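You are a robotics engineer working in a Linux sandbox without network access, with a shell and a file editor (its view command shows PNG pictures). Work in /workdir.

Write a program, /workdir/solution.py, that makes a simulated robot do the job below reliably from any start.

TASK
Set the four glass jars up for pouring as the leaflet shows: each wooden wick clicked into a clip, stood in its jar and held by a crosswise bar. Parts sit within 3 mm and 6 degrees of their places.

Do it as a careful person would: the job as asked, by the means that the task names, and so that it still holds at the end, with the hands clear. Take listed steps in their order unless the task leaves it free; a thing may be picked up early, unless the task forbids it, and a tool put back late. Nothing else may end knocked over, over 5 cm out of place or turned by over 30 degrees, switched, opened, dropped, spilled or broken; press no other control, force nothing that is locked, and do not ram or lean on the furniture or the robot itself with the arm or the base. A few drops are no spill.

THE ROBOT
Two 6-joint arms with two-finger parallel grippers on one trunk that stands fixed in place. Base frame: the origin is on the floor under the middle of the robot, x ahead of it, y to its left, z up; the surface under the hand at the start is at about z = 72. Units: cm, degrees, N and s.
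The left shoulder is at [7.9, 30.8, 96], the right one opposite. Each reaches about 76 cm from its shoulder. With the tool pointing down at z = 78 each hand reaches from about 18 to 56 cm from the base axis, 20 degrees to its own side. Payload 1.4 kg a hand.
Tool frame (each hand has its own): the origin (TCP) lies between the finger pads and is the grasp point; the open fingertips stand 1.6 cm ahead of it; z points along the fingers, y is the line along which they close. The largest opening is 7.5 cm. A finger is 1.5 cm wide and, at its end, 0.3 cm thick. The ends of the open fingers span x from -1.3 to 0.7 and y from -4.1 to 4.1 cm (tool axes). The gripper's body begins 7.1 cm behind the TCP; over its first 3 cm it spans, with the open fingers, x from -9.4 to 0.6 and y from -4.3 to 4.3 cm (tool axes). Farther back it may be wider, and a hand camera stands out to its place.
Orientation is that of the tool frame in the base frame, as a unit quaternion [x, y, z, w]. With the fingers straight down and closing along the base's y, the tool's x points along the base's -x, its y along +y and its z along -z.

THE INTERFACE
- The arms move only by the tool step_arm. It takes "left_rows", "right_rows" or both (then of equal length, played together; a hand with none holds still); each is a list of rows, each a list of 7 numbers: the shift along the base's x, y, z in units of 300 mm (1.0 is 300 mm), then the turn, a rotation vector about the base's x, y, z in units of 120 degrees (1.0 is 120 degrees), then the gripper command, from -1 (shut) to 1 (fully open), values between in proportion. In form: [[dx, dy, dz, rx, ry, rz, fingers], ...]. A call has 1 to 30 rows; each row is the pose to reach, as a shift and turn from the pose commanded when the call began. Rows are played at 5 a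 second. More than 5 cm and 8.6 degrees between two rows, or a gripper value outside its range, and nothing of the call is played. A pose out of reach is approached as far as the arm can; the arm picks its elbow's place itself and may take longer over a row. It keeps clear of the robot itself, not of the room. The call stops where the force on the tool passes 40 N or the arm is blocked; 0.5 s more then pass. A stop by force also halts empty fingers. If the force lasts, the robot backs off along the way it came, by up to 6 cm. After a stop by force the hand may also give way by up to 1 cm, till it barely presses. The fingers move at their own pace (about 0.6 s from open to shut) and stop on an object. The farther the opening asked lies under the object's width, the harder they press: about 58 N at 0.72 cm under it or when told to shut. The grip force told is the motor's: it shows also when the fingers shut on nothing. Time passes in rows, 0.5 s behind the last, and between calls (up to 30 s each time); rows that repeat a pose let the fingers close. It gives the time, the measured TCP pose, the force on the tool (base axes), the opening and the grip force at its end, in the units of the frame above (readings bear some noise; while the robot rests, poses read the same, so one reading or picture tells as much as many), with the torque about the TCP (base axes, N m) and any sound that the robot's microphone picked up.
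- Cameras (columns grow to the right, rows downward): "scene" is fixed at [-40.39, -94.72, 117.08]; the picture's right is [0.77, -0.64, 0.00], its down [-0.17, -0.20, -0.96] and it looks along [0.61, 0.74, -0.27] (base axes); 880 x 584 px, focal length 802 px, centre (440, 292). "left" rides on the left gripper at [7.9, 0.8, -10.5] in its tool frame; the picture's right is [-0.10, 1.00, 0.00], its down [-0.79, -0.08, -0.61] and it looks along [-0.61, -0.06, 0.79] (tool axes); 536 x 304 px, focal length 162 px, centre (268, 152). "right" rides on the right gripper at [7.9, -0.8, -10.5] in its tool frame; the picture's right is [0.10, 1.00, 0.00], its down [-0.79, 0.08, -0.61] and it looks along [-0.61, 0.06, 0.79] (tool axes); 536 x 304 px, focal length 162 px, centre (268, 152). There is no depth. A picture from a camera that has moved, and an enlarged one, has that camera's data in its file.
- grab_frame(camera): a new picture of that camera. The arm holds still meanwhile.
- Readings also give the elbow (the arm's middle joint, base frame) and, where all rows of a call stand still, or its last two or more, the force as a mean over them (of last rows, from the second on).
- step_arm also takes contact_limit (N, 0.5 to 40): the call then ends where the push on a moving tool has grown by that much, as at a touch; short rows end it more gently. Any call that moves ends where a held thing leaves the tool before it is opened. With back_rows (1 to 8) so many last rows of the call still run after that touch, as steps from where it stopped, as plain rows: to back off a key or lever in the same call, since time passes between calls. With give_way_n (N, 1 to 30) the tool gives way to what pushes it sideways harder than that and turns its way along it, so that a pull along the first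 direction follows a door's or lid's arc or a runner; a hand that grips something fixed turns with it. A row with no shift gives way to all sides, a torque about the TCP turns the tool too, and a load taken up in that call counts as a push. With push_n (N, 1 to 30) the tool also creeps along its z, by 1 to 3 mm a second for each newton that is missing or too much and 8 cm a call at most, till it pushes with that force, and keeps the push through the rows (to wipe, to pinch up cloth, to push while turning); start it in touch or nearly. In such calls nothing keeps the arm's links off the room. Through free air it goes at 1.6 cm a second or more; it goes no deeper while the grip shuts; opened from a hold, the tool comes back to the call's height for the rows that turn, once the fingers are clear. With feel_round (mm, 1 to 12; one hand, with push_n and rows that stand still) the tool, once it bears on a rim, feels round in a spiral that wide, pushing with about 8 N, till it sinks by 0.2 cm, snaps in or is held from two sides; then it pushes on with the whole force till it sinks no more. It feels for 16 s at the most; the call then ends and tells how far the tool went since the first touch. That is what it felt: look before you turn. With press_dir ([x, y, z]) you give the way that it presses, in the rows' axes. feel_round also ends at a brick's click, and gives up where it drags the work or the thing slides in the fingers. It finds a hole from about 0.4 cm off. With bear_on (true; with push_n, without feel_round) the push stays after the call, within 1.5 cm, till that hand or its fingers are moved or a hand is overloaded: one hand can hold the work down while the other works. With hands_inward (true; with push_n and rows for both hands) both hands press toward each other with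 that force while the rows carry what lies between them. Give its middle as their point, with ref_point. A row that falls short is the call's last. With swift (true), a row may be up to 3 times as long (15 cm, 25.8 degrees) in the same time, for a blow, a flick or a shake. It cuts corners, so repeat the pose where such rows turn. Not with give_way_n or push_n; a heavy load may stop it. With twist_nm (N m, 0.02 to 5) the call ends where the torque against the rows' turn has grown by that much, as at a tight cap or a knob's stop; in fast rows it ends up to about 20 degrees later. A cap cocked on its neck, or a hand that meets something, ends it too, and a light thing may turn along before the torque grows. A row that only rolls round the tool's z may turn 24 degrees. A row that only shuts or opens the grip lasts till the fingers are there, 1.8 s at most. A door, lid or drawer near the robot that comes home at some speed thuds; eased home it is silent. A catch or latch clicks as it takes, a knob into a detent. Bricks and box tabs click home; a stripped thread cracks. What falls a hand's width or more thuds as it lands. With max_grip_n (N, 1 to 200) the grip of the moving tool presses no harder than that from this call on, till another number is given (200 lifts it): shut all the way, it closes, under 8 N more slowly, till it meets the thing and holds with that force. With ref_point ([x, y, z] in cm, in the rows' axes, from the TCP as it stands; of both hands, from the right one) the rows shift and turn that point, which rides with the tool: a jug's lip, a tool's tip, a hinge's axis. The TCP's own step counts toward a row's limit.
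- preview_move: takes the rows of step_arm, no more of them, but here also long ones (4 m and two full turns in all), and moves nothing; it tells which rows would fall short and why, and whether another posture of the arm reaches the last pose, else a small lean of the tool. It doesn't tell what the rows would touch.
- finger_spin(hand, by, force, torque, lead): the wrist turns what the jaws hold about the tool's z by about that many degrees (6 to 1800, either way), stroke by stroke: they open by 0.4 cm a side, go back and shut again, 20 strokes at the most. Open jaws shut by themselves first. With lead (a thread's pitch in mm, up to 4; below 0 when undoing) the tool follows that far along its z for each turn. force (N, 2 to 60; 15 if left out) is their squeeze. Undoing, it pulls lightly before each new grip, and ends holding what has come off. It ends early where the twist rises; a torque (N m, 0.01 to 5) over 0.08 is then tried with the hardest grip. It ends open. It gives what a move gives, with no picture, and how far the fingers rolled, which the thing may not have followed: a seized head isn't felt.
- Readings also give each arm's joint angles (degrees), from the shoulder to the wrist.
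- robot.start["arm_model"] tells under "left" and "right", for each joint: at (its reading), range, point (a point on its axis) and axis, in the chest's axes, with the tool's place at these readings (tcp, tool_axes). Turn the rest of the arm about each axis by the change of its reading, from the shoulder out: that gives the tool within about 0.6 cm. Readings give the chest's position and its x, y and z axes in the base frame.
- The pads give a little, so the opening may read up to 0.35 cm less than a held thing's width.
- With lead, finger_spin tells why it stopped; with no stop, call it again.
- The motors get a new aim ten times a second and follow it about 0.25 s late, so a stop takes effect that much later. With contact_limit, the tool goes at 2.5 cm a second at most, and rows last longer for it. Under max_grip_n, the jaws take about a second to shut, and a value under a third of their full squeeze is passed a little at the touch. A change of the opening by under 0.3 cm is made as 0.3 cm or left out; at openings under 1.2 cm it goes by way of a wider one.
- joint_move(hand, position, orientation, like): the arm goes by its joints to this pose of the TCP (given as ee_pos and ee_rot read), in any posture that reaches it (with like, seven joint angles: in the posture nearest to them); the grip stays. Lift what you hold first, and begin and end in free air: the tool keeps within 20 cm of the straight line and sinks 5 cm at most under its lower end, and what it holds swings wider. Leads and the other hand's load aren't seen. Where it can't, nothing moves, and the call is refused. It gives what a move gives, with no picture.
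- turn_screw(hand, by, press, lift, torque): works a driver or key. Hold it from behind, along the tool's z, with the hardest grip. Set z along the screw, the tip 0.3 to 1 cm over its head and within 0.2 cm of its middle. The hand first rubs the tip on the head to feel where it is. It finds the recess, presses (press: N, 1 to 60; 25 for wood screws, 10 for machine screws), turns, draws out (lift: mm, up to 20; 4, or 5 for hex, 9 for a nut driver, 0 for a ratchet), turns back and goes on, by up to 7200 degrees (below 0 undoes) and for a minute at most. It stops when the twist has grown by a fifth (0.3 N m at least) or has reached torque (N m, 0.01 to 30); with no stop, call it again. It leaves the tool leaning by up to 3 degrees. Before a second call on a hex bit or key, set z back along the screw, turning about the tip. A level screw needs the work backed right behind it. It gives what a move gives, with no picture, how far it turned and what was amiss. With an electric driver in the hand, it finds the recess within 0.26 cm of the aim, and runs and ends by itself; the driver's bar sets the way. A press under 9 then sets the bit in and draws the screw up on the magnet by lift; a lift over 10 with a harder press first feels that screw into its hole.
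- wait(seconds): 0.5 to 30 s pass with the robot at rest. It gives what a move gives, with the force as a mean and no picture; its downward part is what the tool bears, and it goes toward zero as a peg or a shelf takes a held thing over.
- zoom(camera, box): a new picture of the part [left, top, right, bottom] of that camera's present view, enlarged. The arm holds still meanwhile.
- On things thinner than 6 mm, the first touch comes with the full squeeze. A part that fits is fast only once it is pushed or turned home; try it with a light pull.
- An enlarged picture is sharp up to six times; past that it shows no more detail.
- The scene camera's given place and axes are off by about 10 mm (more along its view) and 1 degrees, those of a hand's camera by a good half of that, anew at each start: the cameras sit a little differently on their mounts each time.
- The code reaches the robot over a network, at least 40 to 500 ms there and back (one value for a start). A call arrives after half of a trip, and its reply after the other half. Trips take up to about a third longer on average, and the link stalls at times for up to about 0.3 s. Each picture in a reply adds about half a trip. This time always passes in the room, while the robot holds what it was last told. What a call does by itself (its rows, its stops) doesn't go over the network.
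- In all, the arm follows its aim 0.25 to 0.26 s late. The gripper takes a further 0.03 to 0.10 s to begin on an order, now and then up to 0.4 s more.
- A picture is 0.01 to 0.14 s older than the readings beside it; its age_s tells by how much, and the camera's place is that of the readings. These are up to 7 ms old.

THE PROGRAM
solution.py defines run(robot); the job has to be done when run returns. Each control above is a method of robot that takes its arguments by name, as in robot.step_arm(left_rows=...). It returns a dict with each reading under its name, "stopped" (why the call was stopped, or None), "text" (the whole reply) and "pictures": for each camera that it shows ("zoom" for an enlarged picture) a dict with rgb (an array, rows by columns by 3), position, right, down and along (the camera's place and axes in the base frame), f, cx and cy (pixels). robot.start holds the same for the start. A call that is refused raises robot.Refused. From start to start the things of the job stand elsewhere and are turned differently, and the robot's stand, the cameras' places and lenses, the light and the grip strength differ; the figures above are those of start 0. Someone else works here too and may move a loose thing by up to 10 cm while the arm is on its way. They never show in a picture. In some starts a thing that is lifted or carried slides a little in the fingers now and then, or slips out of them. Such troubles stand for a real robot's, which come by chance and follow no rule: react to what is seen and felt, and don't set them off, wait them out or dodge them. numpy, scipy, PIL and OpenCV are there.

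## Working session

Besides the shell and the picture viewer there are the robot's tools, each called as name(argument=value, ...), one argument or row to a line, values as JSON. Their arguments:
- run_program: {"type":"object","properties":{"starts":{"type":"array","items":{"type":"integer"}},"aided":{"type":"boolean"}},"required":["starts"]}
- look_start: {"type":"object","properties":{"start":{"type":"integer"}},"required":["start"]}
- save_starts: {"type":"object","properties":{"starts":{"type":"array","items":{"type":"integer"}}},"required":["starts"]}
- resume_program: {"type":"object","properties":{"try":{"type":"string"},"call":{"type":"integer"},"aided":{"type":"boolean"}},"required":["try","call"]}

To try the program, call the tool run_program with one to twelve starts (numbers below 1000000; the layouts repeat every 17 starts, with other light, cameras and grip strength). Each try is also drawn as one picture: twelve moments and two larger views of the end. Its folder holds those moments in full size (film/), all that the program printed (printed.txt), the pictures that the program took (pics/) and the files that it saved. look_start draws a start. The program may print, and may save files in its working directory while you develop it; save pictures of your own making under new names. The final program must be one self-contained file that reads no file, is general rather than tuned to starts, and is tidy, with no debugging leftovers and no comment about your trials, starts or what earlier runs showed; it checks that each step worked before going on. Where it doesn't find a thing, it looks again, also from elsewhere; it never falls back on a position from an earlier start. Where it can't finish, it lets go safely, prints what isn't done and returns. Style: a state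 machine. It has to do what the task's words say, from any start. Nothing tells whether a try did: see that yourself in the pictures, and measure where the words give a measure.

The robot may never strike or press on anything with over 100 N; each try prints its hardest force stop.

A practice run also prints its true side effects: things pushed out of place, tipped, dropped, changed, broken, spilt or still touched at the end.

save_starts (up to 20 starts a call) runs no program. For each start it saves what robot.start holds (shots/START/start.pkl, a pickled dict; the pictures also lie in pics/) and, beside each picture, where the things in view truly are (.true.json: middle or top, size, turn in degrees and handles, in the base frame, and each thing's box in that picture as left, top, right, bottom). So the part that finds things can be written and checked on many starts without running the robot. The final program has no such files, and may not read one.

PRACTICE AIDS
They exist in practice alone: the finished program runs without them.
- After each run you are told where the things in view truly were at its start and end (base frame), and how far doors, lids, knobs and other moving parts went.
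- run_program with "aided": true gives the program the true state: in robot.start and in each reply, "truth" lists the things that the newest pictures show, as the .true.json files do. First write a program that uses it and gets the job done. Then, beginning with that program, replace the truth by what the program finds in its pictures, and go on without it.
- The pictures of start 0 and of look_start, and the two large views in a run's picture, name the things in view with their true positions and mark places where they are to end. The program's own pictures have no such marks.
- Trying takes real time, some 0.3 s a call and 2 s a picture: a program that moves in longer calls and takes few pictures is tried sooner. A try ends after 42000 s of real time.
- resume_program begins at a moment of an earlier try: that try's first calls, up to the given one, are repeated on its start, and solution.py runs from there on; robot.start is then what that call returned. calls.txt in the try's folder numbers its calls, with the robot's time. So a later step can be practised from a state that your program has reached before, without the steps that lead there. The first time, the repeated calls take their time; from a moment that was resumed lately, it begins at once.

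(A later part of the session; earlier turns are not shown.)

```bash
cd /workdir && cat src/sight.py
```

```text
class Sight:
    """Finds the things with the hands' cameras and keeps the scene and the hands' poses true."""
    GOOD = 0.52
    THREADED = Threaded()

    def __init__(self, scene):
        self.scene, self.latest = scene, None

    def look(self, hand, points=None, margin=1.0, hide=()):
        """A picture without the hand's load."""
        load = [apply(hand.carried, hand.load.kind.shape.corners)] if hand.load else []
        self.latest = hand.look(points, margin, load + list(hide))
        return self.latest

    def shape_of(self, kind, place):
        """What shows of a thing at this pose."""
        scene = self.scene
        if kind is JIG:
            return Jig([thing.pocket for thing in scene.things if thing.kind is JAR and thing.pocket is not None])
        if kind is JAR and distances(apply(place, Z), scene.jig.place, JIG.bulk) == 0:
            return Jig.JAR
        if kind is STALK and any(thing.kind is BAR and apart(thing.place, place) < 1 for thing in scene.things):
            return self.THREADED
        return kind.shape

    def discover(self, hand, kind, guess, half):
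        """Search widely for the jig or the mat. Gives its pose, or None."""
        view, shape = self.look(hand), self.shape_of(kind, guess)
        yaws = range(-48, 49, 4) if kind is JIG else range(-24, 25, 4)
        spread = (3, 3, 1.5, 4, 4, 5)
        fits = candidates(view, shape, guess, spread, half, yaws, 14, 0.7)
        for fit in fits if kind is KIT else ():
            grid = np.mgrid[Kit.NEAR + 1:-2:1.0, 1 - Kit.SIDE:Kit.SIDE:1.0, MAT:1].reshape(3, -1).T
            pixels = view.project(apply(fit.place, grid))
            blue = view.warmth(pixels[view.shows(pixels)]) < 0
            fit.score *= min(1.0, 0.35 + blue.sum() / max(len(blue), 100))
        fit = best(fits)
        show('discover', view, (shape, fit.place))  #D
        note('discover', kind.name, fit.score, fit.count, pz(fit.place), np.sort([f.score for f in fits])[-4:])  #D
        if 0.42 < fit.score < 0.64:
            view = self.look(hand, apply(fit.place, shape.corners), 3)
            fit = locate(view, shape, upright(*fit.place[:2, 3], TABLE, heading(fit.place)), spread, 3, (-4, 0, 4))
            show('discover', view, (shape, fit.place)); note('discover close', fit.score, pz(fit.place))  #D
        return hand.level(fit.place, TABLE) if fit.score > 0.58 and tilt(fit.place) < 9 else None

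    def anchor(self, hand, base, half=0.0):
        """Mend the hand's pose by the jig or the mat. False if too little of it is seen.

        Both have a repeating pattern, so a fit must be the better the farther it would move the hand.
        """
        def mended(fit):
            return base.place @ inverse(fit.place) @ hand.place

        def worth(fit):
            step = gap(hand.place, mended(fit))
            likely = apart(hand.told, mended(fit)) < 4.5 and np.linalg.norm(step[3:]) < 0.14
            return likely * fit.score - 0.04 * max(np.linalg.norm(step[:3]) - 1, 0)

        fronts = [thing.corners for thing in self.scene.things
                  if thing.pocket is not None and (thing.kind is BAR or base.kind is KIT)]
        view, shape = self.look(hand, base.corners, 1.5, fronts), self.shape_of(base.kind, base.place)
        fits = [locate(view, shape, base.place, base.kind.spread, wide, (-4, 0, 4)) for wide in {0.0, half}]
        if max(map(worth, fits)) < 0.6:
            fits += candidates(view, shape, base.place, base.kind.spread, 4.0, (-6, -3, 0, 3, 6), 8, 0.4)
        fit = max(fits, key=worth)
        show('anchor', view, (shape, fit.place))  #D
        note('anchor', hand.side, base.kind.name, fit.score, fit.count, deg(gap(hand.place, mended(fit))), 'fix', deg(np.r_[hand.offset, hand.twist]))  #D
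        if worth(fit) < 0.5:
            return False
        hand.mend(mended(fit))
        return True

    def orient(self, hand, point, half=0.0):
        """Mend the hand's pose by what lies nearer to a point, the jig or the mat, or else by the other."""
        return any(self.anchor(hand, base, half) for base in self.scene.bases(point))

    def tie(self, hand, other, post):
        """The hand knows the mat; the other hand has found the jig from the point post. Make the two agree.

        A hand's place is read well, but not its turn, so the line between the two hands tells how all is turned.
        """
        scene, view = self.scene, self.look(hand)
        fit = locate(view, JIG.shape, scene.jig.place, JIG.spread, 5.0, range(-9, 10, 3), 6)
        flat = upright(*fit.place[:2, 3], TABLE, heading(fit.place))
        show('tie', view, (JIG.shape, fit.place)); note('tie', fit.score, deg(gap(scene.jig.place, fit.place)))  #D
        if fit.score > 0.6:
            place = track([view], JIG.shape, flat, (2, 2, 0.02, 0.05, 0.05, 3), (6, 3, 2), fit.place).place
            agree = scene.jig.place @ inverse(upright(*place[:2, 3], TABLE, heading(place)))
            seen, read = (between(post, point) for point in (apply(agree, hand.place[:3, 3]), hand.told[:3, 3]))
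            swing = read @ inverse(seen)
            note('swing', pz(swing), 'left over', gap(swing @ agree @ hand.place, hand.told)[:3])  #D
            for who, base, change in ((other, scene.jig, swing), (hand, scene.kit, swing @ agree)):
                who.mend(change @ who.place)
                scene.move_base(base, change @ base.place)

    def rest(self, view, kind, fit):
        """Try whether a thing that fits badly lies in another way: flat, leaning or on its side."""
        thing, least = Thing(kind, fit.place), max(fit.score + 0.06, 0.6)
        flat = upright(0, 0, max(self.scene.floor(kind, thing.middle) - MAT / 2, TABLE + MAT / 2), heading(fit.place))
        rests = [] if thing.fallen and kind is not BAR else [np.eye(4)] * (tilt(fit.place) > 4) + kind.slants
        rests += kind.falls if thing.fallen or kind is BAR else []
        spread = np.maximum(kind.spread, (0, 0, 0.5, 5, 5, 0))
        for rest in rests if fit.score < 0.7 else ():
            for yaw in (0, 180):
                guess = Thing(kind, flat @ pose(turn(Z, yaw)) @ rest)
                place = shift(*(thing.middle - guess.middle)[:2], 0) @ guess.place
                other = best(candidates(view, kind.shape, place, spread, 1.1 + kind.bulk[3] / 10, (-8, 0, 8), 2))
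                if other.score > least:
                    fit, least = other, other.score
        return fit

    def flatten(self, view, kind, shape, fit):
        """A small thing's tilt and distance show poorly: have it stand flat if that fits as well."""
        height = self.scene.floor(kind, fit.place[:3, 3])
        if kind is JAR or tilt(fit.place) > (18 if kind is BAR else 8) or abs(fit.place[2, 3] - height) > 0.6:
            return fit
        flat = upright(*fit.place[:2, 3], height, heading(fit.place))
        level = track([view], shape, flat, (1, 1, 0.02, 0.5, 0.5, 5), (4, 2, 2), fit.place)
        note('  flatten', fit.score, level.score, pz(fit.place), pz(level.place))  #D
        return Fit(level.place, max(level.score, fit.score)) if level.score > fit.score - 0.05 else fit

    def find(self, hand, thing, half=0.4, least=GOOD):
        """See a thing again, within half of where it was. False if it is not there."""
        kind, view = thing.kind, self.look(hand, thing.corners, 0.5 + half)
        shape = self.shape_of(kind, thing.place)
        fit = locate(view, shape, thing.place, kind.spread, half, (0,) if kind is JAR else (-5, 0, 5))
        fit = self.flatten(view, kind, shape, self.rest(view, kind, fit) if half > 1 else fit)
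        show('find ' + kind.name, view, (shape, fit.place))  #D
        note('find', kind.name, fit.score, fit.count, deg(gap(thing.place, fit.place)), 'at', pz(fit.place))  #D
        if fit.score > least:
            thing.place = fit.place
        return fit.score > least

    def fit_load(self, hand, place, square):
        """Fit the load near a pose, and if that fits badly, as slid from the pose square."""
        kind = hand.load.kind
        corners, edge_on = apply(place, kind.shape.corners), kind in (WICK, STALK)
        view, shape = hand.look(np.vstack([corners, corners - Z]), 1.0), self.shape_of(kind, place)
        spread = (0.15, 0.1, 0.15, 0.7, 1.0, 0.7) if edge_on else (0.4, 0.15, 0.4, 1.5, 3, 1.5)
        fit = track([view], shape, square, spread, (10, 6, 3, 2), place, hand.place)
        if fit.score < 0.62 and kind is not WICK:
            slides = [shift(x, 0, z) for x in (-0.5, 0.5) for z in (-0.5, 0, 0.5, 1)]
            slides += [pose(turn(Y, angle)) for angle in (-12, -8, -4, 4, 8, 12)]
            guesses = [raised(square, -drop) for drop in (-0.5, 0.5, 1, 1.5, 2, 2.5)]
            guesses += [] if edge_on else [hand.place @ slide @ inverse(hand.place) @ square for slide in slides]
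            other = best(track([view], shape, guess, spread, (10, 6, 3, 2), None, hand.place) for guess in guesses)
            fit = other if other.score > fit.score + 0.05 else fit
        show('load', view, (shape, fit.place))  #D
        return fit

    def see_load(self, hand):
        """See how the load sits in the fingers. A jar may have slid far and swung round. False if it is not seen."""
        kind, square = hand.load.kind, hand.place @ hand.squared()
        fit = self.fit_load(hand, hand.carried, square)
        if fit.score < 0.55 and kind is JAR:
            view, tips, spread = hand.look(), hand.place @ shift(0, 0, 0.8), (1, 0.15, 1, 1.5, 8, 1.5)
            guesses = [tips @ pose(turn(Y, angle)) @ inverse(tips) @ raised(square, -drop)
                       for angle in range(-80, 81, 8) for drop in range(-2, 5)]
            rough = best(track([view], kind.shape, guess, spread, (12, 6, 3, 2), None, hand.place) for guess in guesses)
            show('load wide', view, (kind.shape, rough.place)); note('load wide', fit.score, rough.score)  #D
            fit = best([fit, self.fit_load(hand, rough.place, rough.place)])
        note('load', kind.name, fit.score, fit.count, deg(gap(hand.carried, fit.place)), 'in hand', deg(gap(inverse(hand.grasp.tool), inverse(hand.place) @ fit.place)), 'width', hand.width)  #D
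        seen = fit.score > (0.5 if kind is JAR else 0.45)
        if seen:
            hand.held = inverse(hand.place) @ fit.place
        return seen

    def see_tip(self, hand):
        """See by where the wood ends whether the held wick has slid. Against other wood that does not show."""
        zs, view = np.arange(4.0, -2.6, -0.03), hand.look(apply(hand.carried, [4 * Z, -2.6 * Z]), 1.0)
        edge = Wick.HALF * np.sign(apply(inverse(hand.carried), view.eye[:3, 3])[0])
        across = np.array([-0.7, -0.3, 0.3, 0.7, -0.07, 0, 0.07])
        pixels = view.project(apply(hand.carried, np.stack(np.broadcast_arrays(edge, across, zs[:, None]), -1)))
        behind, middle = (part.max(1) for part in np.split(view.warmth(pixels), [4], 1))
        wood = np.median(middle[:60])
        votes = np.sign(middle - (behind + wood) / 2 + 0.08) * (view.shows(pixels).all(1) & (behind < wood - 0.25))
        end = 1 + np.cumsum(votes).argmax()
        show('tip', view, (WICK.shape, hand.carried)); note('tip', zs[end - 1], votes[:end][-15:].sum(), votes[end:][:15].sum())  #D
        if votes[:end][-15:].sum() > 12 and votes[end:][:15].sum() < -12 and abs(zs[end]) > 0.45:
            hand.correct(zs[end] * Z)

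    def wick_in(self, clip):
        """How far the wick in a clip's slit lies off its middle, by where the wood ends. None if that is not seen."""
        view, xs = self.latest, np.arange(0.2, 1.05, 0.01)
        side = np.sign(apply(inverse(clip.place), view.eye[:3, 3])[0])
        grid = np.stack(np.broadcast_arrays(side * xs[:, None], np.linspace(-0.04, 0.04, 5), Clip.REST), -1)
        brown = sample(view.soft(0.8), view.project(apply(clip.place, grid))).mean(1) @ (1, 0, -2)
        drops = np.convolve(brown, np.sign(np.arange(-5, 6)) / 5, "valid")
        return side * (xs[5 + drops.argmax()] - 0.63) if drops.max() > 0.2 else None

    def clip_on(self, hand):
        """How well a clip is seen on the foot of the held wick."""
        view = hand.look(apply(hand.carried, CLIP.shape.corners), 1.0)
        fit = best([track([view], CLIP.shape, hand.carried @ shift(x, 0, z), (0.2, 0.2, 0.2, 2, 2, 2), (8, 4, 2))
                    for x in (-0.25, 0, 0.25) for z in (-0.3, 0, 0.2)])
        show('clip on', view, (CLIP.shape, fit.place)); note('clip on', hand.load.kind.name, fit.score, deg(gap(hand.carried, fit.place)))  #D
        return fit.score

    def survey(self, hand, centre):
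        """(picture, middle, half size) for each quarter of the table round a point, and for the whole."""
        parts = [(centre + (x, y, 0), (7, 10)) for x in (-6, 6) for y in (-9, 9)] + [(centre, (14, 20))]
        shots = [(self.look(hand, middle + rectangle(-x, x, -y, y, 0), 2.8), middle, (x, y))
                 for middle, (x, y) in parts]
        for shot in shots:  #D
            show('survey', shot[0])  #D
        note('survey centre', centre)  #D
        return shots

    def doubt(self, kind, place):
        """How much better than otherwise a fit must be, because a thing is unlikely to lie so."""
        scene, thing = self.scene, Thing(kind, place)
        afloat = abs(thing.corners[:, 2].min() - scene.floor(kind, thing.middle)) > 1.6
        outside = not Kit.NEAR - 3 < apply(inverse(scene.kit.place), thing.middle)[0] < (12 if kind is JAR else 4)
        return 0.06 * (afloat + 2 * outside + sum(np.linalg.norm(thing.middle - void) < 1.5 for void in scene.voids))

    def spot(self, shots, kind, rest):
        """Fits of things of one kind that lie in one way; rest is their pose on the ground."""
        rough, fits, views, shape = [], [], [shot[0] for shot in shots], kind.shape
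        yaws = range(0, 360 if tilt(rest) > 45 else 1 if kind is JAR else 180, kind.step)
        for view, middle, half in shots:
            guess = upright(*middle[:2], TABLE + MAT / 2, 0) @ rest
            cell = 1.2 * max(shape.cell, 1.2 / float(view.scale(apply(guess, shape.middle))))
            rough += sweep(view, shape, guess, half, yaws, cell, 8)
        for start in sorted(rough, key=lambda fit: -fit.score)[:24]:
            middle, corners = apply(start.place, shape.middle), apply(start.place, shape.corners)
            if any(np.linalg.norm(middle - apply(f.place, shape.middle)) < 2 and f.score > 0.68 for f in fits):
                continue
            view = max(views, key=lambda v: v.shows(v.project(corners)).mean() + v.f / 1e4)
            fit = track([view], shape, start.place, kind.spread, (7, 4, 2))
            fit = polish(view, shape, fit, start.place, kind.spread)
            if fit.score > 0.4:
                fits.append(self.flatten(view, kind, shape, self.rest(view, kind, fit)))
        fits = [fit for fit in fits if fit.score > 0.56 + self.doubt(kind, fit.place)]
        return sorted(fits, key=lambda fit: -fit.score)

    def scan(self, hand, centre, kinds):
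        """Enter all things of these kinds that lie round a point."""
        scene, shots = self.scene, self.survey(hand, centre)
        for kind in kinds:
            seen = []
            for rest in [np.eye(4), *kind.falls]:
                for fit in self.spot(shots, kind, rest):
                    middle = Thing(kind, fit.place).middle
                    if len(seen) < 4 and all(distances(middle, thing.place, kind.bulk) > 0.5 for thing in seen):
                        seen += filter(None, [scene.enter(kind, fit.place)])
                        note('scan', kind.name, fit.score, pz(fit.place))  #D
                if scene.missing(kind) <= 0:
                    break
            unseen = sorted(set(scene.loose(kind)) - set(seen), key=lambda t: np.linalg.norm(t.middle - centre))
            for thing in unseen[:max(-scene.missing(kind), 0)]:
                scene.things.remove(thing)
            show('scan', shots[4][0], *[(kind.shape, t.place) for t in seen])  #D

    def visit_homes(self, hand, centre, kind):
        """Look for a missing thing in the rack or at the pockets near a point."""
        for place in self.scene.homes(kind):
            thing = Thing(kind, place)
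            if self.scene.missing(kind) > 0 and apart(place, pose(None, centre)) < 14:
                if self.find(hand, thing, 1.2, 0.62):
                    self.scene.enter(kind, thing.place)
```

```bash
cd /workdir && cat src/arm.py
```

```text
class Trouble(Exception):
    """A step did not come out as it should."""


class Slip(Trouble):
    """The held thing has left the fingers."""


class Astray(Trouble):
    """The jig or the mat is not seen where it was."""

    def __init__(self, base):
        super().__init__(f"the {base.kind.name} is not seen where it was")
        self.base = base


class Arm:
    """One arm. Its soft joints stick, so every move is led by the joints' friction."""
    LEADS = np.radians([[0.38, 0.8, 0.8, 0.5, 0.8, 0.75], [-0.36, -1.9, -0.75, -0.95, -0.7, -0.76]])
    STIFFNESS = np.array([80.0, 80.0, 80.0, 40.0, 10.0, 10.0])
    LEAST = np.radians([0.03, 0.05, 0.05, 0.05, 0.05, 0.1])
    BACK, STRAIGHT = math.radians(0.6), math.radians(30)
    ROW = np.repeat([30, math.radians(120)], 3)
    FULL = 7.5

    def __init__(self, robot, side):
        self.robot, self.side = robot, side
        self.chain = Chain(robot.start, side)
        self.leads, self.wrist_lead = self.LEADS.copy(), math.radians(-1.1)
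        self.offset, self.twist = np.zeros(3), np.zeros(3)
        self.read(robot.start)
        self.aim_q, self.adrift = self.q.copy(), False
        self.opening, self.heard = self.FULL, ""

    def read(self, reply):
        side = self.side
        seen = pose(Rotation.from_quat(reply[side + "_ee_rot"]).as_matrix(), reply[side + "_ee_pos"])
        q = np.radians(reply[side + "_joint angles"])[Chain.USED]
        tool, jacobian, _ = self.chain.state(q)
        weight = np.array([1 / 0.012] * 3 + [1 / 0.0008] * 3)
        a = np.vstack([jacobian * weight[:, None], np.eye(6) / 0.0006])
        self.q = q + np.linalg.lstsq(a, np.r_[gap(tool, seen) * weight, np.zeros(6)], rcond=None)[0]
        self.width = reply[side + "_width"]
        self.force = np.array(reply[side + "_contact_force"], float)  #D

    def fix(self, q):
        """How far the true pose of the tool lies from the one that the angles q tell."""
        return np.r_[self.offset, self.chain.state(q)[1][3:, 3:] @ self.twist]

    def place_at(self, q):
        return moved(self.chain.forward(q), self.fix(q))

    @property
    def place(self):
        return self.place_at(self.q)

    @property
    def told(self):
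        """The pose of the tool by the motors alone."""
        return self.chain.forward(self.q)

    def mend(self, place):
        """The tool is now known to stand at this pose."""
        tool, jacobian, _ = self.chain.state(self.q)
        step = gap(tool, place)
        self.offset, self.twist = step[:3], np.linalg.solve(jacobian[3:, 3:], step[3:])

    def solve(self, goal, q=None):
        if q is None:
            q = self.chain.solve(goal, Chain.REST)[0]
            q[2] = max(q[2], 1.5 * self.STRAIGHT)
        return self.chain.solve(moved(goal, -self.fix(q)), q)

    def reachable(self, goal):
        """The goal, drawn in toward the shoulder if the elbow would have to go straight for it."""
        inward = pose(None, 0.3 * unit((self.chain.points[0] - goal[:3, 3]) * (1, 1, 0)))
        for _ in range(50):
            if self.solve(goal)[0][2] > self.STRAIGHT:
                break
            goal = inward @ goal
        return goal

    def halve(self, first, last):
        """Joint angles from first to last, in steps that are short enough for a row."""
        step = gap(self.chain.forward(first), self.chain.forward(last))
        if np.linalg.norm(step[:3]) < 4.7 and np.linalg.norm(step[3:]) < 0.14:
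            return [last]
        return self.halve(first, (first + last) / 2) + self.halve((first + last) / 2, last)

    def rejoin(self):
        """After a move that fell short the robot's aim is not known: name one where the arm stands."""
        self.aim_q = self.q + self.lead(0)
        aim, like = self.chain.forward(self.aim_q), np.zeros(7)
        like[Chain.USED] = np.degrees(self.q)
        with suppress(self.robot.Refused):
            self.read(self.robot.joint_move(hand=self.side, position=aim[:3, 3].tolist(), like=like.tolist(),
                                            orientation=Rotation.from_matrix(aim[:3, :3]).as_quat().tolist()))
            self.adrift = False

    def play(self, aims, opening=None, **options):
        """Play a list of joint aims, one a row."""
        if self.adrift:
            self.rejoin()
        self.opening = self.opening if opening is None else opening
        grip = np.clip(2 * self.opening / self.FULL - 1, -1, 1)
        steps = [q for ends in zip([self.aim_q] + aims, aims) for q in self.halve(*ends)]
        for first in range(0, len(steps), 30):
            origin, batch = self.chain.forward(self.aim_q), steps[first:first + 30]
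            rows = [[*gap(origin, self.chain.forward(q)) / self.ROW, grip] for q in batch]
            reply = self.robot.step_arm(**{self.side + "_rows": np.array(rows).tolist()}, **options)
            self.read(reply)
            self.heard += str(reply.get("heard") or "")
            self.aim_q = self.q.copy() if reply["stopped"] else batch[-1]
            if reply["stopped"]:
                trouble = Slip if "left the tool" in reply["stopped"] else Trouble
                raise trouble(f"the {self.side} arm {reply['stopped']}")
            if "out of reach" in reply["text"]:
                self.adrift = True
                raise Trouble(f"the {self.side} arm fell short of its aim")

    def line(self, goals, speed):
        """Joint angles, one set a row, along straight lines through the goals."""
        path, first = [], self.q
        for goal in map(self.reachable, goals):
            last = self.solve(goal, self.solve(goal)[0])[0]
            start = self.place_at(first)
            way = goal[:3, 3] - start[:3, 3]
            length = max(np.linalg.norm(way), np.abs(last - first).max() * 22)
            count = max(2, math.ceil(length / speed * 6.5))
            for s in np.arange(1, count + 1) / count:
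                s = 0.5 * s + 0.5 * s * s * (3 - 2 * s)
                q = first + (last - first) * s
                path.append(self.solve(pose(self.place_at(q)[:3, :3], start[:3, 3] + way * s), q)[0])
            first = last
        return path

    def lead(self, push):
        """How far the aims must lie off the joints to move them that way; 0 leaves a joint slack."""
        return self.leads.mean(0) + push * (self.leads[0] - self.leads[1]) / 2

    def learn(self, push, miss):
        for row, way in zip(self.leads, (1, -1)):
            row -= np.clip(miss, -0.008, 0.008) * np.where(push == way, 0.45, 0.1 * np.abs(push))
        self.leads = np.clip(self.leads, self.LEADS - 0.025, self.LEADS + 0.025)

    def follow(self, path, opening=None, free=True):
        """Lead the sticking joints along a path and leave them slack at its end; learn from free moves."""
        path = np.array([self.q] + list(path))
        push, aims, mark = np.zeros(6), [], path[0].copy()
        for i in range(1, len(path)):
            ahead = path[min(i + 1, len(path) - 1)] - mark
            going = np.abs(ahead) > self.LEAST
            push = np.where(going, np.sign(ahead), push)
            mark = np.where(going, path[i], mark)
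            if i == 1:
                aims.append(path[0] + self.lead(0.8 * push))
            aims.append(path[i] + self.lead(push))
        self.play(aims + [aims[-1], path[-1] + self.lead(0)], opening)
        note('  miss', np.degrees(self.q - path[-1]), push, gap(self.place_at(path[-1]), self.place)[:3], self.force)  #D
        if free:
            self.learn(push, self.q - path[-1])

    def go(self, *goals, speed=6.0, **options):
        self.follow(self.line(goals, speed), **options)

    def motions(self, point):
        """How a point that rides with the tool moves with each joint."""
        tool, jacobian, _ = self.chain.state(self.q)
        return jacobian[:3] + np.cross(jacobian[3:].T, tool[:3, :3] @ point).T

    def miss(self, point, target, landing):
        """How far a point of the tool lies beside the target: now, or once the shoulder has lowered it."""
        way = apply(self.place, point) - target
        arc = self.motions(point)[:, 1]
        return (way - arc * way[2] / arc[2] * landing)[:2]

    def trim(self, point, target, within, landing):
        """Bring a point of the tool over the target by the base joint and the wrist, which move finest.

        The wrist jumps as it breaks loose, so it always backs off first and comes in from the same side.
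        """
        base, wrist = np.eye(6)[[0, 3]]
        extra = 0.0
        for _ in range(4):
            motions, error = self.motions(point), self.miss(point, target, landing)
            if np.linalg.norm(error) < within:
                return
            flat = (motions[:2] - np.outer(motions[:2, 1], motions[2]) / motions[2, 1] * landing)[:, [0, 3]]
            steps = -np.linalg.solve(flat, error)
            swing, bend = steps * (np.abs(steps) * np.linalg.norm(flat, axis=0) > 0.6 * within)
            start, goal, way = self.q, self.q + swing * base + bend * wrist, np.sign(swing) * base
            extra *= extra * swing > 0
            back = start + self.lead(0.8 * way)
            if bend and bend > -self.BACK:
                back += wrist * (bend + self.BACK + self.lead(1.5)[3] - self.lead(0)[3])
            aim = goal + self.lead(way) + extra * base + bool(bend) * wrist * (self.wrist_lead - self.lead(0))
            self.play([back, back, aim, aim, goal + self.lead(0)])
            self.wrist_lead -= bool(bend) * 0.5 * np.clip(self.q[3] - goal[3], -0.007, 0.007)
            extra += np.sign(swing) * math.radians(0.08) * (abs(self.q[0] - start[0]) < 0.3 * abs(swing))
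            note('  trim', error, np.degrees([swing, bend]), np.degrees(self.q - start), np.degrees(self.wrist_lead))  #D

    def land(self, point, height, force=2.0):
        """Lower a point of the tool to a height by the shoulder alone, and on with a light force."""
        sink, shoulder = -self.motions(point)[2, 1], np.eye(6)[1]
        angle = max(apply(self.place, point)[2] - height, 0.0) / sink + sink / 100 / self.STIFFNESS[1] * force
        parts = np.linspace(0, angle, 3 + int(angle / 0.006))
        aims = [self.q + self.lead(shoulder) + shoulder * part for part in parts]
        self.play(aims + aims[-1:])

    def bear(self, q, point, forces):
        """Press a point of the tool down, with one force a row. Only the shoulder is led; the rest stick."""
        each = -self.motions(point)[2] / 100 / self.STIFFNESS
        self.play([q + each * force + self.lead(np.eye(6)[1]) for force in forces])

    def relax(self):
        self.play([self.q + self.lead(0)] * 2)

    def grip(self, opening, rows=4, **options):
        self.play([self.aim_q] * rows, opening, **options)
```

```bash
cd /workdir && cat src/hand.py && cat an_bar.py && cat an_bar2.py && cat res.py && cat src/dbg.py && cat build.sh
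```

```text
class Hand(Arm):
    """An arm with its camera, and the thing that it holds (load) by a grasp, at a pose in the tool frame (held)."""
    WRIST = (-4.3, 0.0, -24.0)

    def __init__(self, robot, side):
        super().__init__(robot, side)
        self.wide = View(robot.start["pictures"][side])
        self.mount = inverse(self.place) @ self.wide.eye
        self.shoulder = np.r_[self.chain.points[0, :2], self.chain.points[1, 2]]
        self.load, self.grasp, self.held = None, None, None

    def look(self, points=None, margin=1.0, hide=()):
        """A picture, enlarged so that it just holds the points, without the gripper and the bodies to hide."""
        eye = self.place @ self.mount
        if points is None:
            picture = self.robot.grab_frame(camera=self.side)["pictures"][self.side]
        else:
            self.wide.eye, size = eye, self.wide.size
            pixels = self.wide.project(points).reshape(-1, 2)
            pad = margin * float(self.wide.scale(np.reshape(points, (-1, 3)).mean(0)))
            low, high = np.clip(pixels.min(0) - pad, 0, size), np.clip(pixels.max(0) + pad, 0, size)
            half = size / 2 * np.clip(np.max((high - low) / size), 1 / 6, 1)
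            middle = np.clip((low + high) / 2, half, size - half)
            box = np.r_[middle - half, middle + half].tolist()
            picture = self.robot.zoom(camera=self.side, box=box)["pictures"]["zoom"]
        view = View(picture, eye)
        if hide is not None:
            for corners in [apply(self.place, block) for block in gripper_blocks(self.width)] + list(hide):
                view.hide(corners)
        return view

    def calibrate(self):
        """Find how the camera sits on the hand from the outlines of the open fingers: roughly, then closely."""
        told, pivot = self.mount, pose(None, self.mount[:3, 3])
        shape, spread = Fingers(self.width, pivot[:3, 3]), (0.7,) * 6
        whole, aside = self.look(hide=None), np.linspace(-1.2, 1.2, 5)
        whole.eye = told
        fits = [track([whole], shape, pivot, spread, (8,), pose(None, told[:3, :3] @ (x, y, z)) @ pivot)
                for x in aside for y in aside for z in range(-4, 5)]
        fits = sorted(fits, key=lambda fit: -fit.score)[:5]
        fit = best([track([whole], shape, pivot, spread, (5, 3, 2), fit.place) for fit in fits])
        note('rough calibration', self.side, fit.score, deg(gap(pivot, fit.place)))  #D
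        self.mount = pivot @ inverse(fit.place) @ told
        views = [self.look(apply(self.place @ pivot, shape.points), 1.0, None)]
        views += [self.look(apply(self.place, (-0.5, side * self.width / 2, 0.0)), 3.2, None) for side in (-1, 1)]
        for view in views:
            view.eye = told
        fit = track(views[:1], shape, pivot, spread, (4, 2), fit.place)
        fit = track(views, shape, pivot, spread, (4, 2, 2), fit.place)
        note('calibrate', self.side, fit.score, deg(gap(pivot, fit.place)))  #D
        self.mount = pivot @ inverse(fit.place) @ told if fit.score > 0.5 else told
        return fit.score > 0.5

    def level(self, seen, height):
        """A thing seen at this pose stands upright at this height: mend the hand's pose. Gives the thing's."""
        before = self.place
        after = pose(rot(np.cross(seen[:3, 2], Z)) @ before[:3, :3], before[:3, 3])
        thing = after @ inverse(before) @ seen
        self.mend(raised(after, height - thing[2, 3]))
        return upright(*thing[:2, 3], height, heading(thing))

    def squared(self):
        """The held pose without what flat pads rule out: it can only slide and turn in their plane."""
        square = inverse(self.grasp.tool)
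        return moved(square, gap(square, self.held) * (1, 0, 1, 0, 1, 0))

    def correct(self, way):
        """The load lies so far from where it was thought to lie."""
        self.held = inverse(self.place) @ pose(None, way) @ self.carried

    def ground(self, height):
        """The load rests at this height, so it lies that much nearer or farther along the line of sight."""
        foot, eye = self.carried[:3, 3], (self.place @ self.mount)[:3, 3]
        self.correct((eye - foot) * (height - foot[2]) / (eye[2] - foot[2]))

    @property
    def gripping(self):
        """Whether the fingers stand as far apart as they do on the load."""
        return abs(self.width - self.grasp.width) < 0.5

    @property
    def carried(self):
        """The pose of the load."""
        return self.place @ self.held

    @property
    def hold(self):
        """The grasp as it has come out."""
        return replace(self.grasp, tool=inverse(self.held))

    def bringing(self, place):
        """The pose of the tool that puts the load at this pose."""
        return place @ inverse(self.held)

    def bearing(self, place):
        return math.degrees(math.atan2(*(place[:2, 3] - self.shoulder[:2])[::-1]))

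    def aside(self, place):
        """How far a pose of the tool is turned from the way that the arm points."""
        return abs(wrap(heading(place) + 180 - self.bearing(place)))

    def stretch(self, place):
        """How far the wrist lies from the shoulder at a pose of the tool."""
        return float(np.linalg.norm(apply(place, self.WRIST) - self.shoulder))

    def strain(self, place):
        """How awkward a pose of the tool is for the arm; infinite if it is out of reach."""
        if self.stretch(place) > 54:
            return math.inf
        q, left = self.chain.solve(place, Chain.REST)
        room = np.degrees(np.minimum(q - self.chain.limits[:, 0], self.chain.limits[:, 1] - q))
        if left > 0.05 or room.min() < 5 or room[2] < 28:
            return math.inf
        return float(np.sum((np.maximum(np.array([25, 25, 64, 25, 25, 25]) - room, 0) / 18) ** 2))
import glob,re,numpy as np,pickle
np.set_printoptions(precision=2,suppress=True,linewidth=200)
def arrs(l): return [np.array([float(x) for x in a.split()]) for a in re.findall(r'\[([^\[\]c]*)\]',l)]
rows=[]
for d in sorted(glob.glob('runs/03[4-9]_*')+glob.glob('runs/04*')):
    try: L=open(d+'/dbg.txt').read().split('\n')
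    except: continue
    cur=None; flat=None; pocket=None; last={}
    for l in L:
        if 'flatten' in l: a=arrs(l); flat=(a[0][:3],a[1][:3],[float(x) for x in l.split('flatten')[1].split()[:2]])
        if 'find clipped' in l: at=arrs(l)[-1][:3]
        m=re.search(r'RESULT clipped wick (\d)',l)
        if m:
            off=arrs(l)[0]; fl=off+(flat[1]-at) if flat is not None and np.linalg.norm(flat[1]-at)<1 else off
            fr=off+(flat[0]-at) if flat is not None and np.linalg.norm(flat[1]-at)<1 else off
            if cur is not None and cur['phase']=='pre': cur.update(pre=fl,prefree=fr,used=off,p=int(m[1]))
            elif cur is not None and cur['phase']=='post' and 'pre' in cur and cur['st']:
                cur.update(post=fl,postfree=fr,postused=off,ok='True' in l); rows.append(cur); cur=None
        if '== install' in l: cur=dict(run=d[5:],phase='pre',st=[],at=l.split(']')[0],ent=[])
        if cur and 'travel' in l and 'q [' in l: cur['hand']=l.split()[3]; cur['q']=arrs(l)[-1] if cur['phase']=='pre' else cur.get('q')
        if cur and 'load bar' in l: cur['phase']='go'
        if cur and cur['phase']=='go' and '] steer' in l: cur['st'].append(arrs(l)[0]); cur['lastanchor']=None
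        if cur and cur['phase']=='go' and '  miss' in l and cur['st']: cur.setdefault('desc',len(cur['st'])); cur.setdefault('miss',arrs(l))
        if cur and cur['phase']=='go' and 'seated' in l: cur['ent'].append(arrs(l)[0])
        if cur and '== inspect' in l: cur['phase']='post'
pickle.dump(rows,open('/tmp/bar.pkl','wb'))
print(len(rows))
rows=[r for r in rows if 'desc' in r and r['desc']<len(r['st'])]
E=np.array([r['st'][r['desc']] for r in rows]); D=np.array([r['post'][:2]-r['pre'][:2] for r in rows]); P=np.array([r['pre'][:2] for r in rows])
B=np.array([r['st'][r['desc']-1] for r in rows])
print('after descent mean',E.mean(0),'sd',E.std(0),'before',B.mean(0),B.std(0))
print('disp mean',D.mean(0),'sd',D.std(0),'pre',P.mean(0),P.std(0))
for h in ('left','right'):
    k=np.array([r['hand']==h for r in rows]); print(h,k.sum(),E[k].mean(0),E[k].std(0),D[k].mean(0),D[k].std(0))
for ax in (0,1):
    rel=E[:,ax]-P[:,ax]
    for lo,hi in zip([-9,-.4,-.3,-.2,-.1,0,.1,.2,.3],[-.4,-.3,-.2,-.1,0,.1,.2,.3,9]):
        k=(rel>=lo)&(rel<hi)
        if k.sum(): print('xy'[ax],lo,hi,k.sum(),D[k,ax].mean().round(2),D[k,ax].std().round(2))
for r,e,dd in zip(rows,E,D):
    if not r['ok']: print(r['run'],r['at'],r['hand'],r['p'],'pre',r['pre'][:2],r['used'],'steers',*r['st'],'| d',r['desc'],'post',r['post'][:2],r['postused'])
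print('---')
n=np.array([len(r['st'])-r['desc']-1 for r in rows]); ok=np.array([r['ok'] for r in rows])
for k in range(4):
    m=n==k
    if m.sum(): print(k,m.sum(),'disp',D[m].mean(0),D[m].std(0),'fail',(~ok[m]).sum(),'E',E[m].mean(0),E[m].std(0))
M=np.array([r['miss'][0] for r in rows]); MC=np.array([r['miss'][2] for r in rows])
for h in ('left','right'):
    k=np.array([r['hand']==h for r in rows]); print(h,'joint miss',M[k].mean(0),M[k].std(0),'cm',MC[k].mean(0),MC[k].std(0),'rest',(E[k]-MC[k,:2]).mean(0),(E[k]-MC[k,:2]).std(0))
S=np.array([r['ent'][-1] for r in rows]); print('seated',S.mean(0),S.std(0))
import sys,re,glob,numpy as np
np.set_printoptions(precision=2,suppress=True,linewidth=250,floatmode='fixed',sign=' ')
def vec(s): return np.array([float(x) for x in s.split()])
rows=[]
for run in sys.argv[1:]:
  for d in sorted(glob.glob(f'runs/{run}*')):
    L=open(d+'/dbg.txt').read().split('== install')[1:]
    for seg in L:
        seg=re.split(r'== (?:choose|recover)',seg)[0]
        if 'load bar' not in seg or 'entered' not in seg: continue
        R=re.findall(r'RESULT (clipped wick) (\d) \[(.*?)\]',seg)
        if len(R)<2: continue
        c=[vec(r[2])[:2] for r in R]
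        pre=seg[:seg.index('entered')]
        i=pre.rindex('  miss'); low=pre[i:]
        ms=re.search(r'miss \[(.*?)\] \[.*?\] \[(.*?)\]',low)
        st=[vec(x) for x in re.findall(r'steer \S+ \[(.*?)\]',low)]
        hs=[vec(x) for x in re.findall(r'steer \S+ \[(.*?)\]',pre[:i])]
        tr=re.findall(r'trim \[(.*?)\] \[(.*?)\]',low)
        bends=sum(vec(t[1])[1]!=0 for t in tr)
        en=vec(re.search(r'entered \[(.*?)\]',seg)[1])
        side=re.findall(r'anchor (\w+)',low)[0]
        dr=c[1]-c[0]
        rows.append((np.linalg.norm(dr),f"{d[5:8]} {d[-2:]} {R[0][1]} {side[0]} before {c[0]} drag {dr} top {hs[-1]} gomiss {vec(ms[2])} first {st[0]} trims {len(tr)} bends {bends} ent {en[:3]}"))
for r in sorted(rows,reverse=True): print('%.2f'%r[0],r[1])
import sys,re,glob,numpy as np
np.set_printoptions(precision=2,suppress=True,linewidth=200)
for run in sys.argv[1:]:
  for d in sorted(glob.glob(f'runs/{run}*')):
    last={}; 
    for l in open(d+'/dbg.txt'):
        m=re.search(r'RESULT (jar|clipped wick|bar) (\d) \[(.*?)\] (\S+) (\S+) (\w+)',l)
        if m: last.setdefault((m[1][0],int(m[2])),[]).append((np.array([float(x) for x in m[3].split()]),float(m[5]),m[6]))
    print(d[5:])
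    for k in 'jcb':
        print('  ',k,' | '.join(' '.join('%.2f%s'%(np.hypot(*v[0][:2]),'' if v[2]=='True' else '!') for v in last.get((k,p),[])) for p in range(4)))

import pickle
np.set_printoptions(precision=2,suppress=True,linewidth=200)
class DBG:
    n=0; calls=0; robot=None; f=None; clock=0
def deg(g): return np.r_[g[:3],np.degrees(g[3:])]
def pz(t): return np.r_[t[:3,3],np.degrees(np.cross(Z,t[:3,2])[:2]),heading(t)]
def note(*a):
    if DBG.f is None: DBG.f=open('dbg.txt','w')
    print('[%d c%d]'%(DBG.n,DBG.calls),*[round(float(x),2) if isinstance(x,(float,np.floating)) else x for x in a],file=DBG.f,flush=True)
def pack(view): return dict(rgb=view.rgb,eye=view.eye,f=view.f,centre=view.centre,hidden=view.hidden,told=view.told)
def show(name,view,*items,keep=True):
    DBG.n+=1; im=view.rgb[:,:,::-1].copy()
    for (shape,place),col in zip(items,[(0,255,0),(255,255,0),(0,255,255),(255,0,255)]*9):
        for u in traces(view,shape,place)[1]: cv2.circle(im,tuple(int(round(x*16)) for x in u),8,col,-1,cv2.LINE_AA,4)
    cv2.putText(im,'%d %s'%(DBG.n,name),(4,298),0,0.5,(0,255,255),1)
    cv2.imwrite('d%03d.jpg'%DBG.n,im,[1,90])
    if keep:
        d=pack(view); d['rgb']=cv2.imencode('.png',view.rgb)[1]; d['hidden']=cv2.imencode('.png',view.hidden)[1]
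        with open('views.pkl','ab') as f: pickle.dump((DBG.n,name,d,[(type(s).__name__,p) for s,p in items]),f)
class Spy:
    def __init__(s,robot): s.r=robot; s.start=robot.start; s.Refused=robot.Refused; s.calls=0; s.truth=robot.start.get('truth')
    def __getattr__(s,name):
        def call(**k):
            o=getattr(s.r,name)(**k); s.calls+=1; DBG.clock=o.get('clock',DBG.clock); DBG.calls=s.calls
            if o.get('truth'): s.truth=o['truth']
            odd=[l[:200] for l in o['text'].split('\n') if l.strip() and not l.startswith(('clock','left_','right_','chest','left joints','right joints'))]
            if o['stopped'] or (odd and name not in ('zoom','grab_frame')) or [l for l in odd if 'sound' in l or 'hear' in l]: note('REPLY',name,o['stopped'],odd,[k for k in o if not k.startswith(('clock','left_','right_','chest','text','stopped','pictures','truth'))])
            return o
        return call
#!/bin/bash
# ./build.sh [extra parts]  : debug build;   ./build.sh final : stripped build
cd /workdir; P="geo arm view shape models hand scene sight job"
if [ "$1" = final ]; then for p in $P; do grep -v '#D$' src/$p.py; done > solution.py
else for p in $P dbg "$@"; do cat src/$p.py; done > solution.py; fi
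python3 -m py_compile solution.py
```

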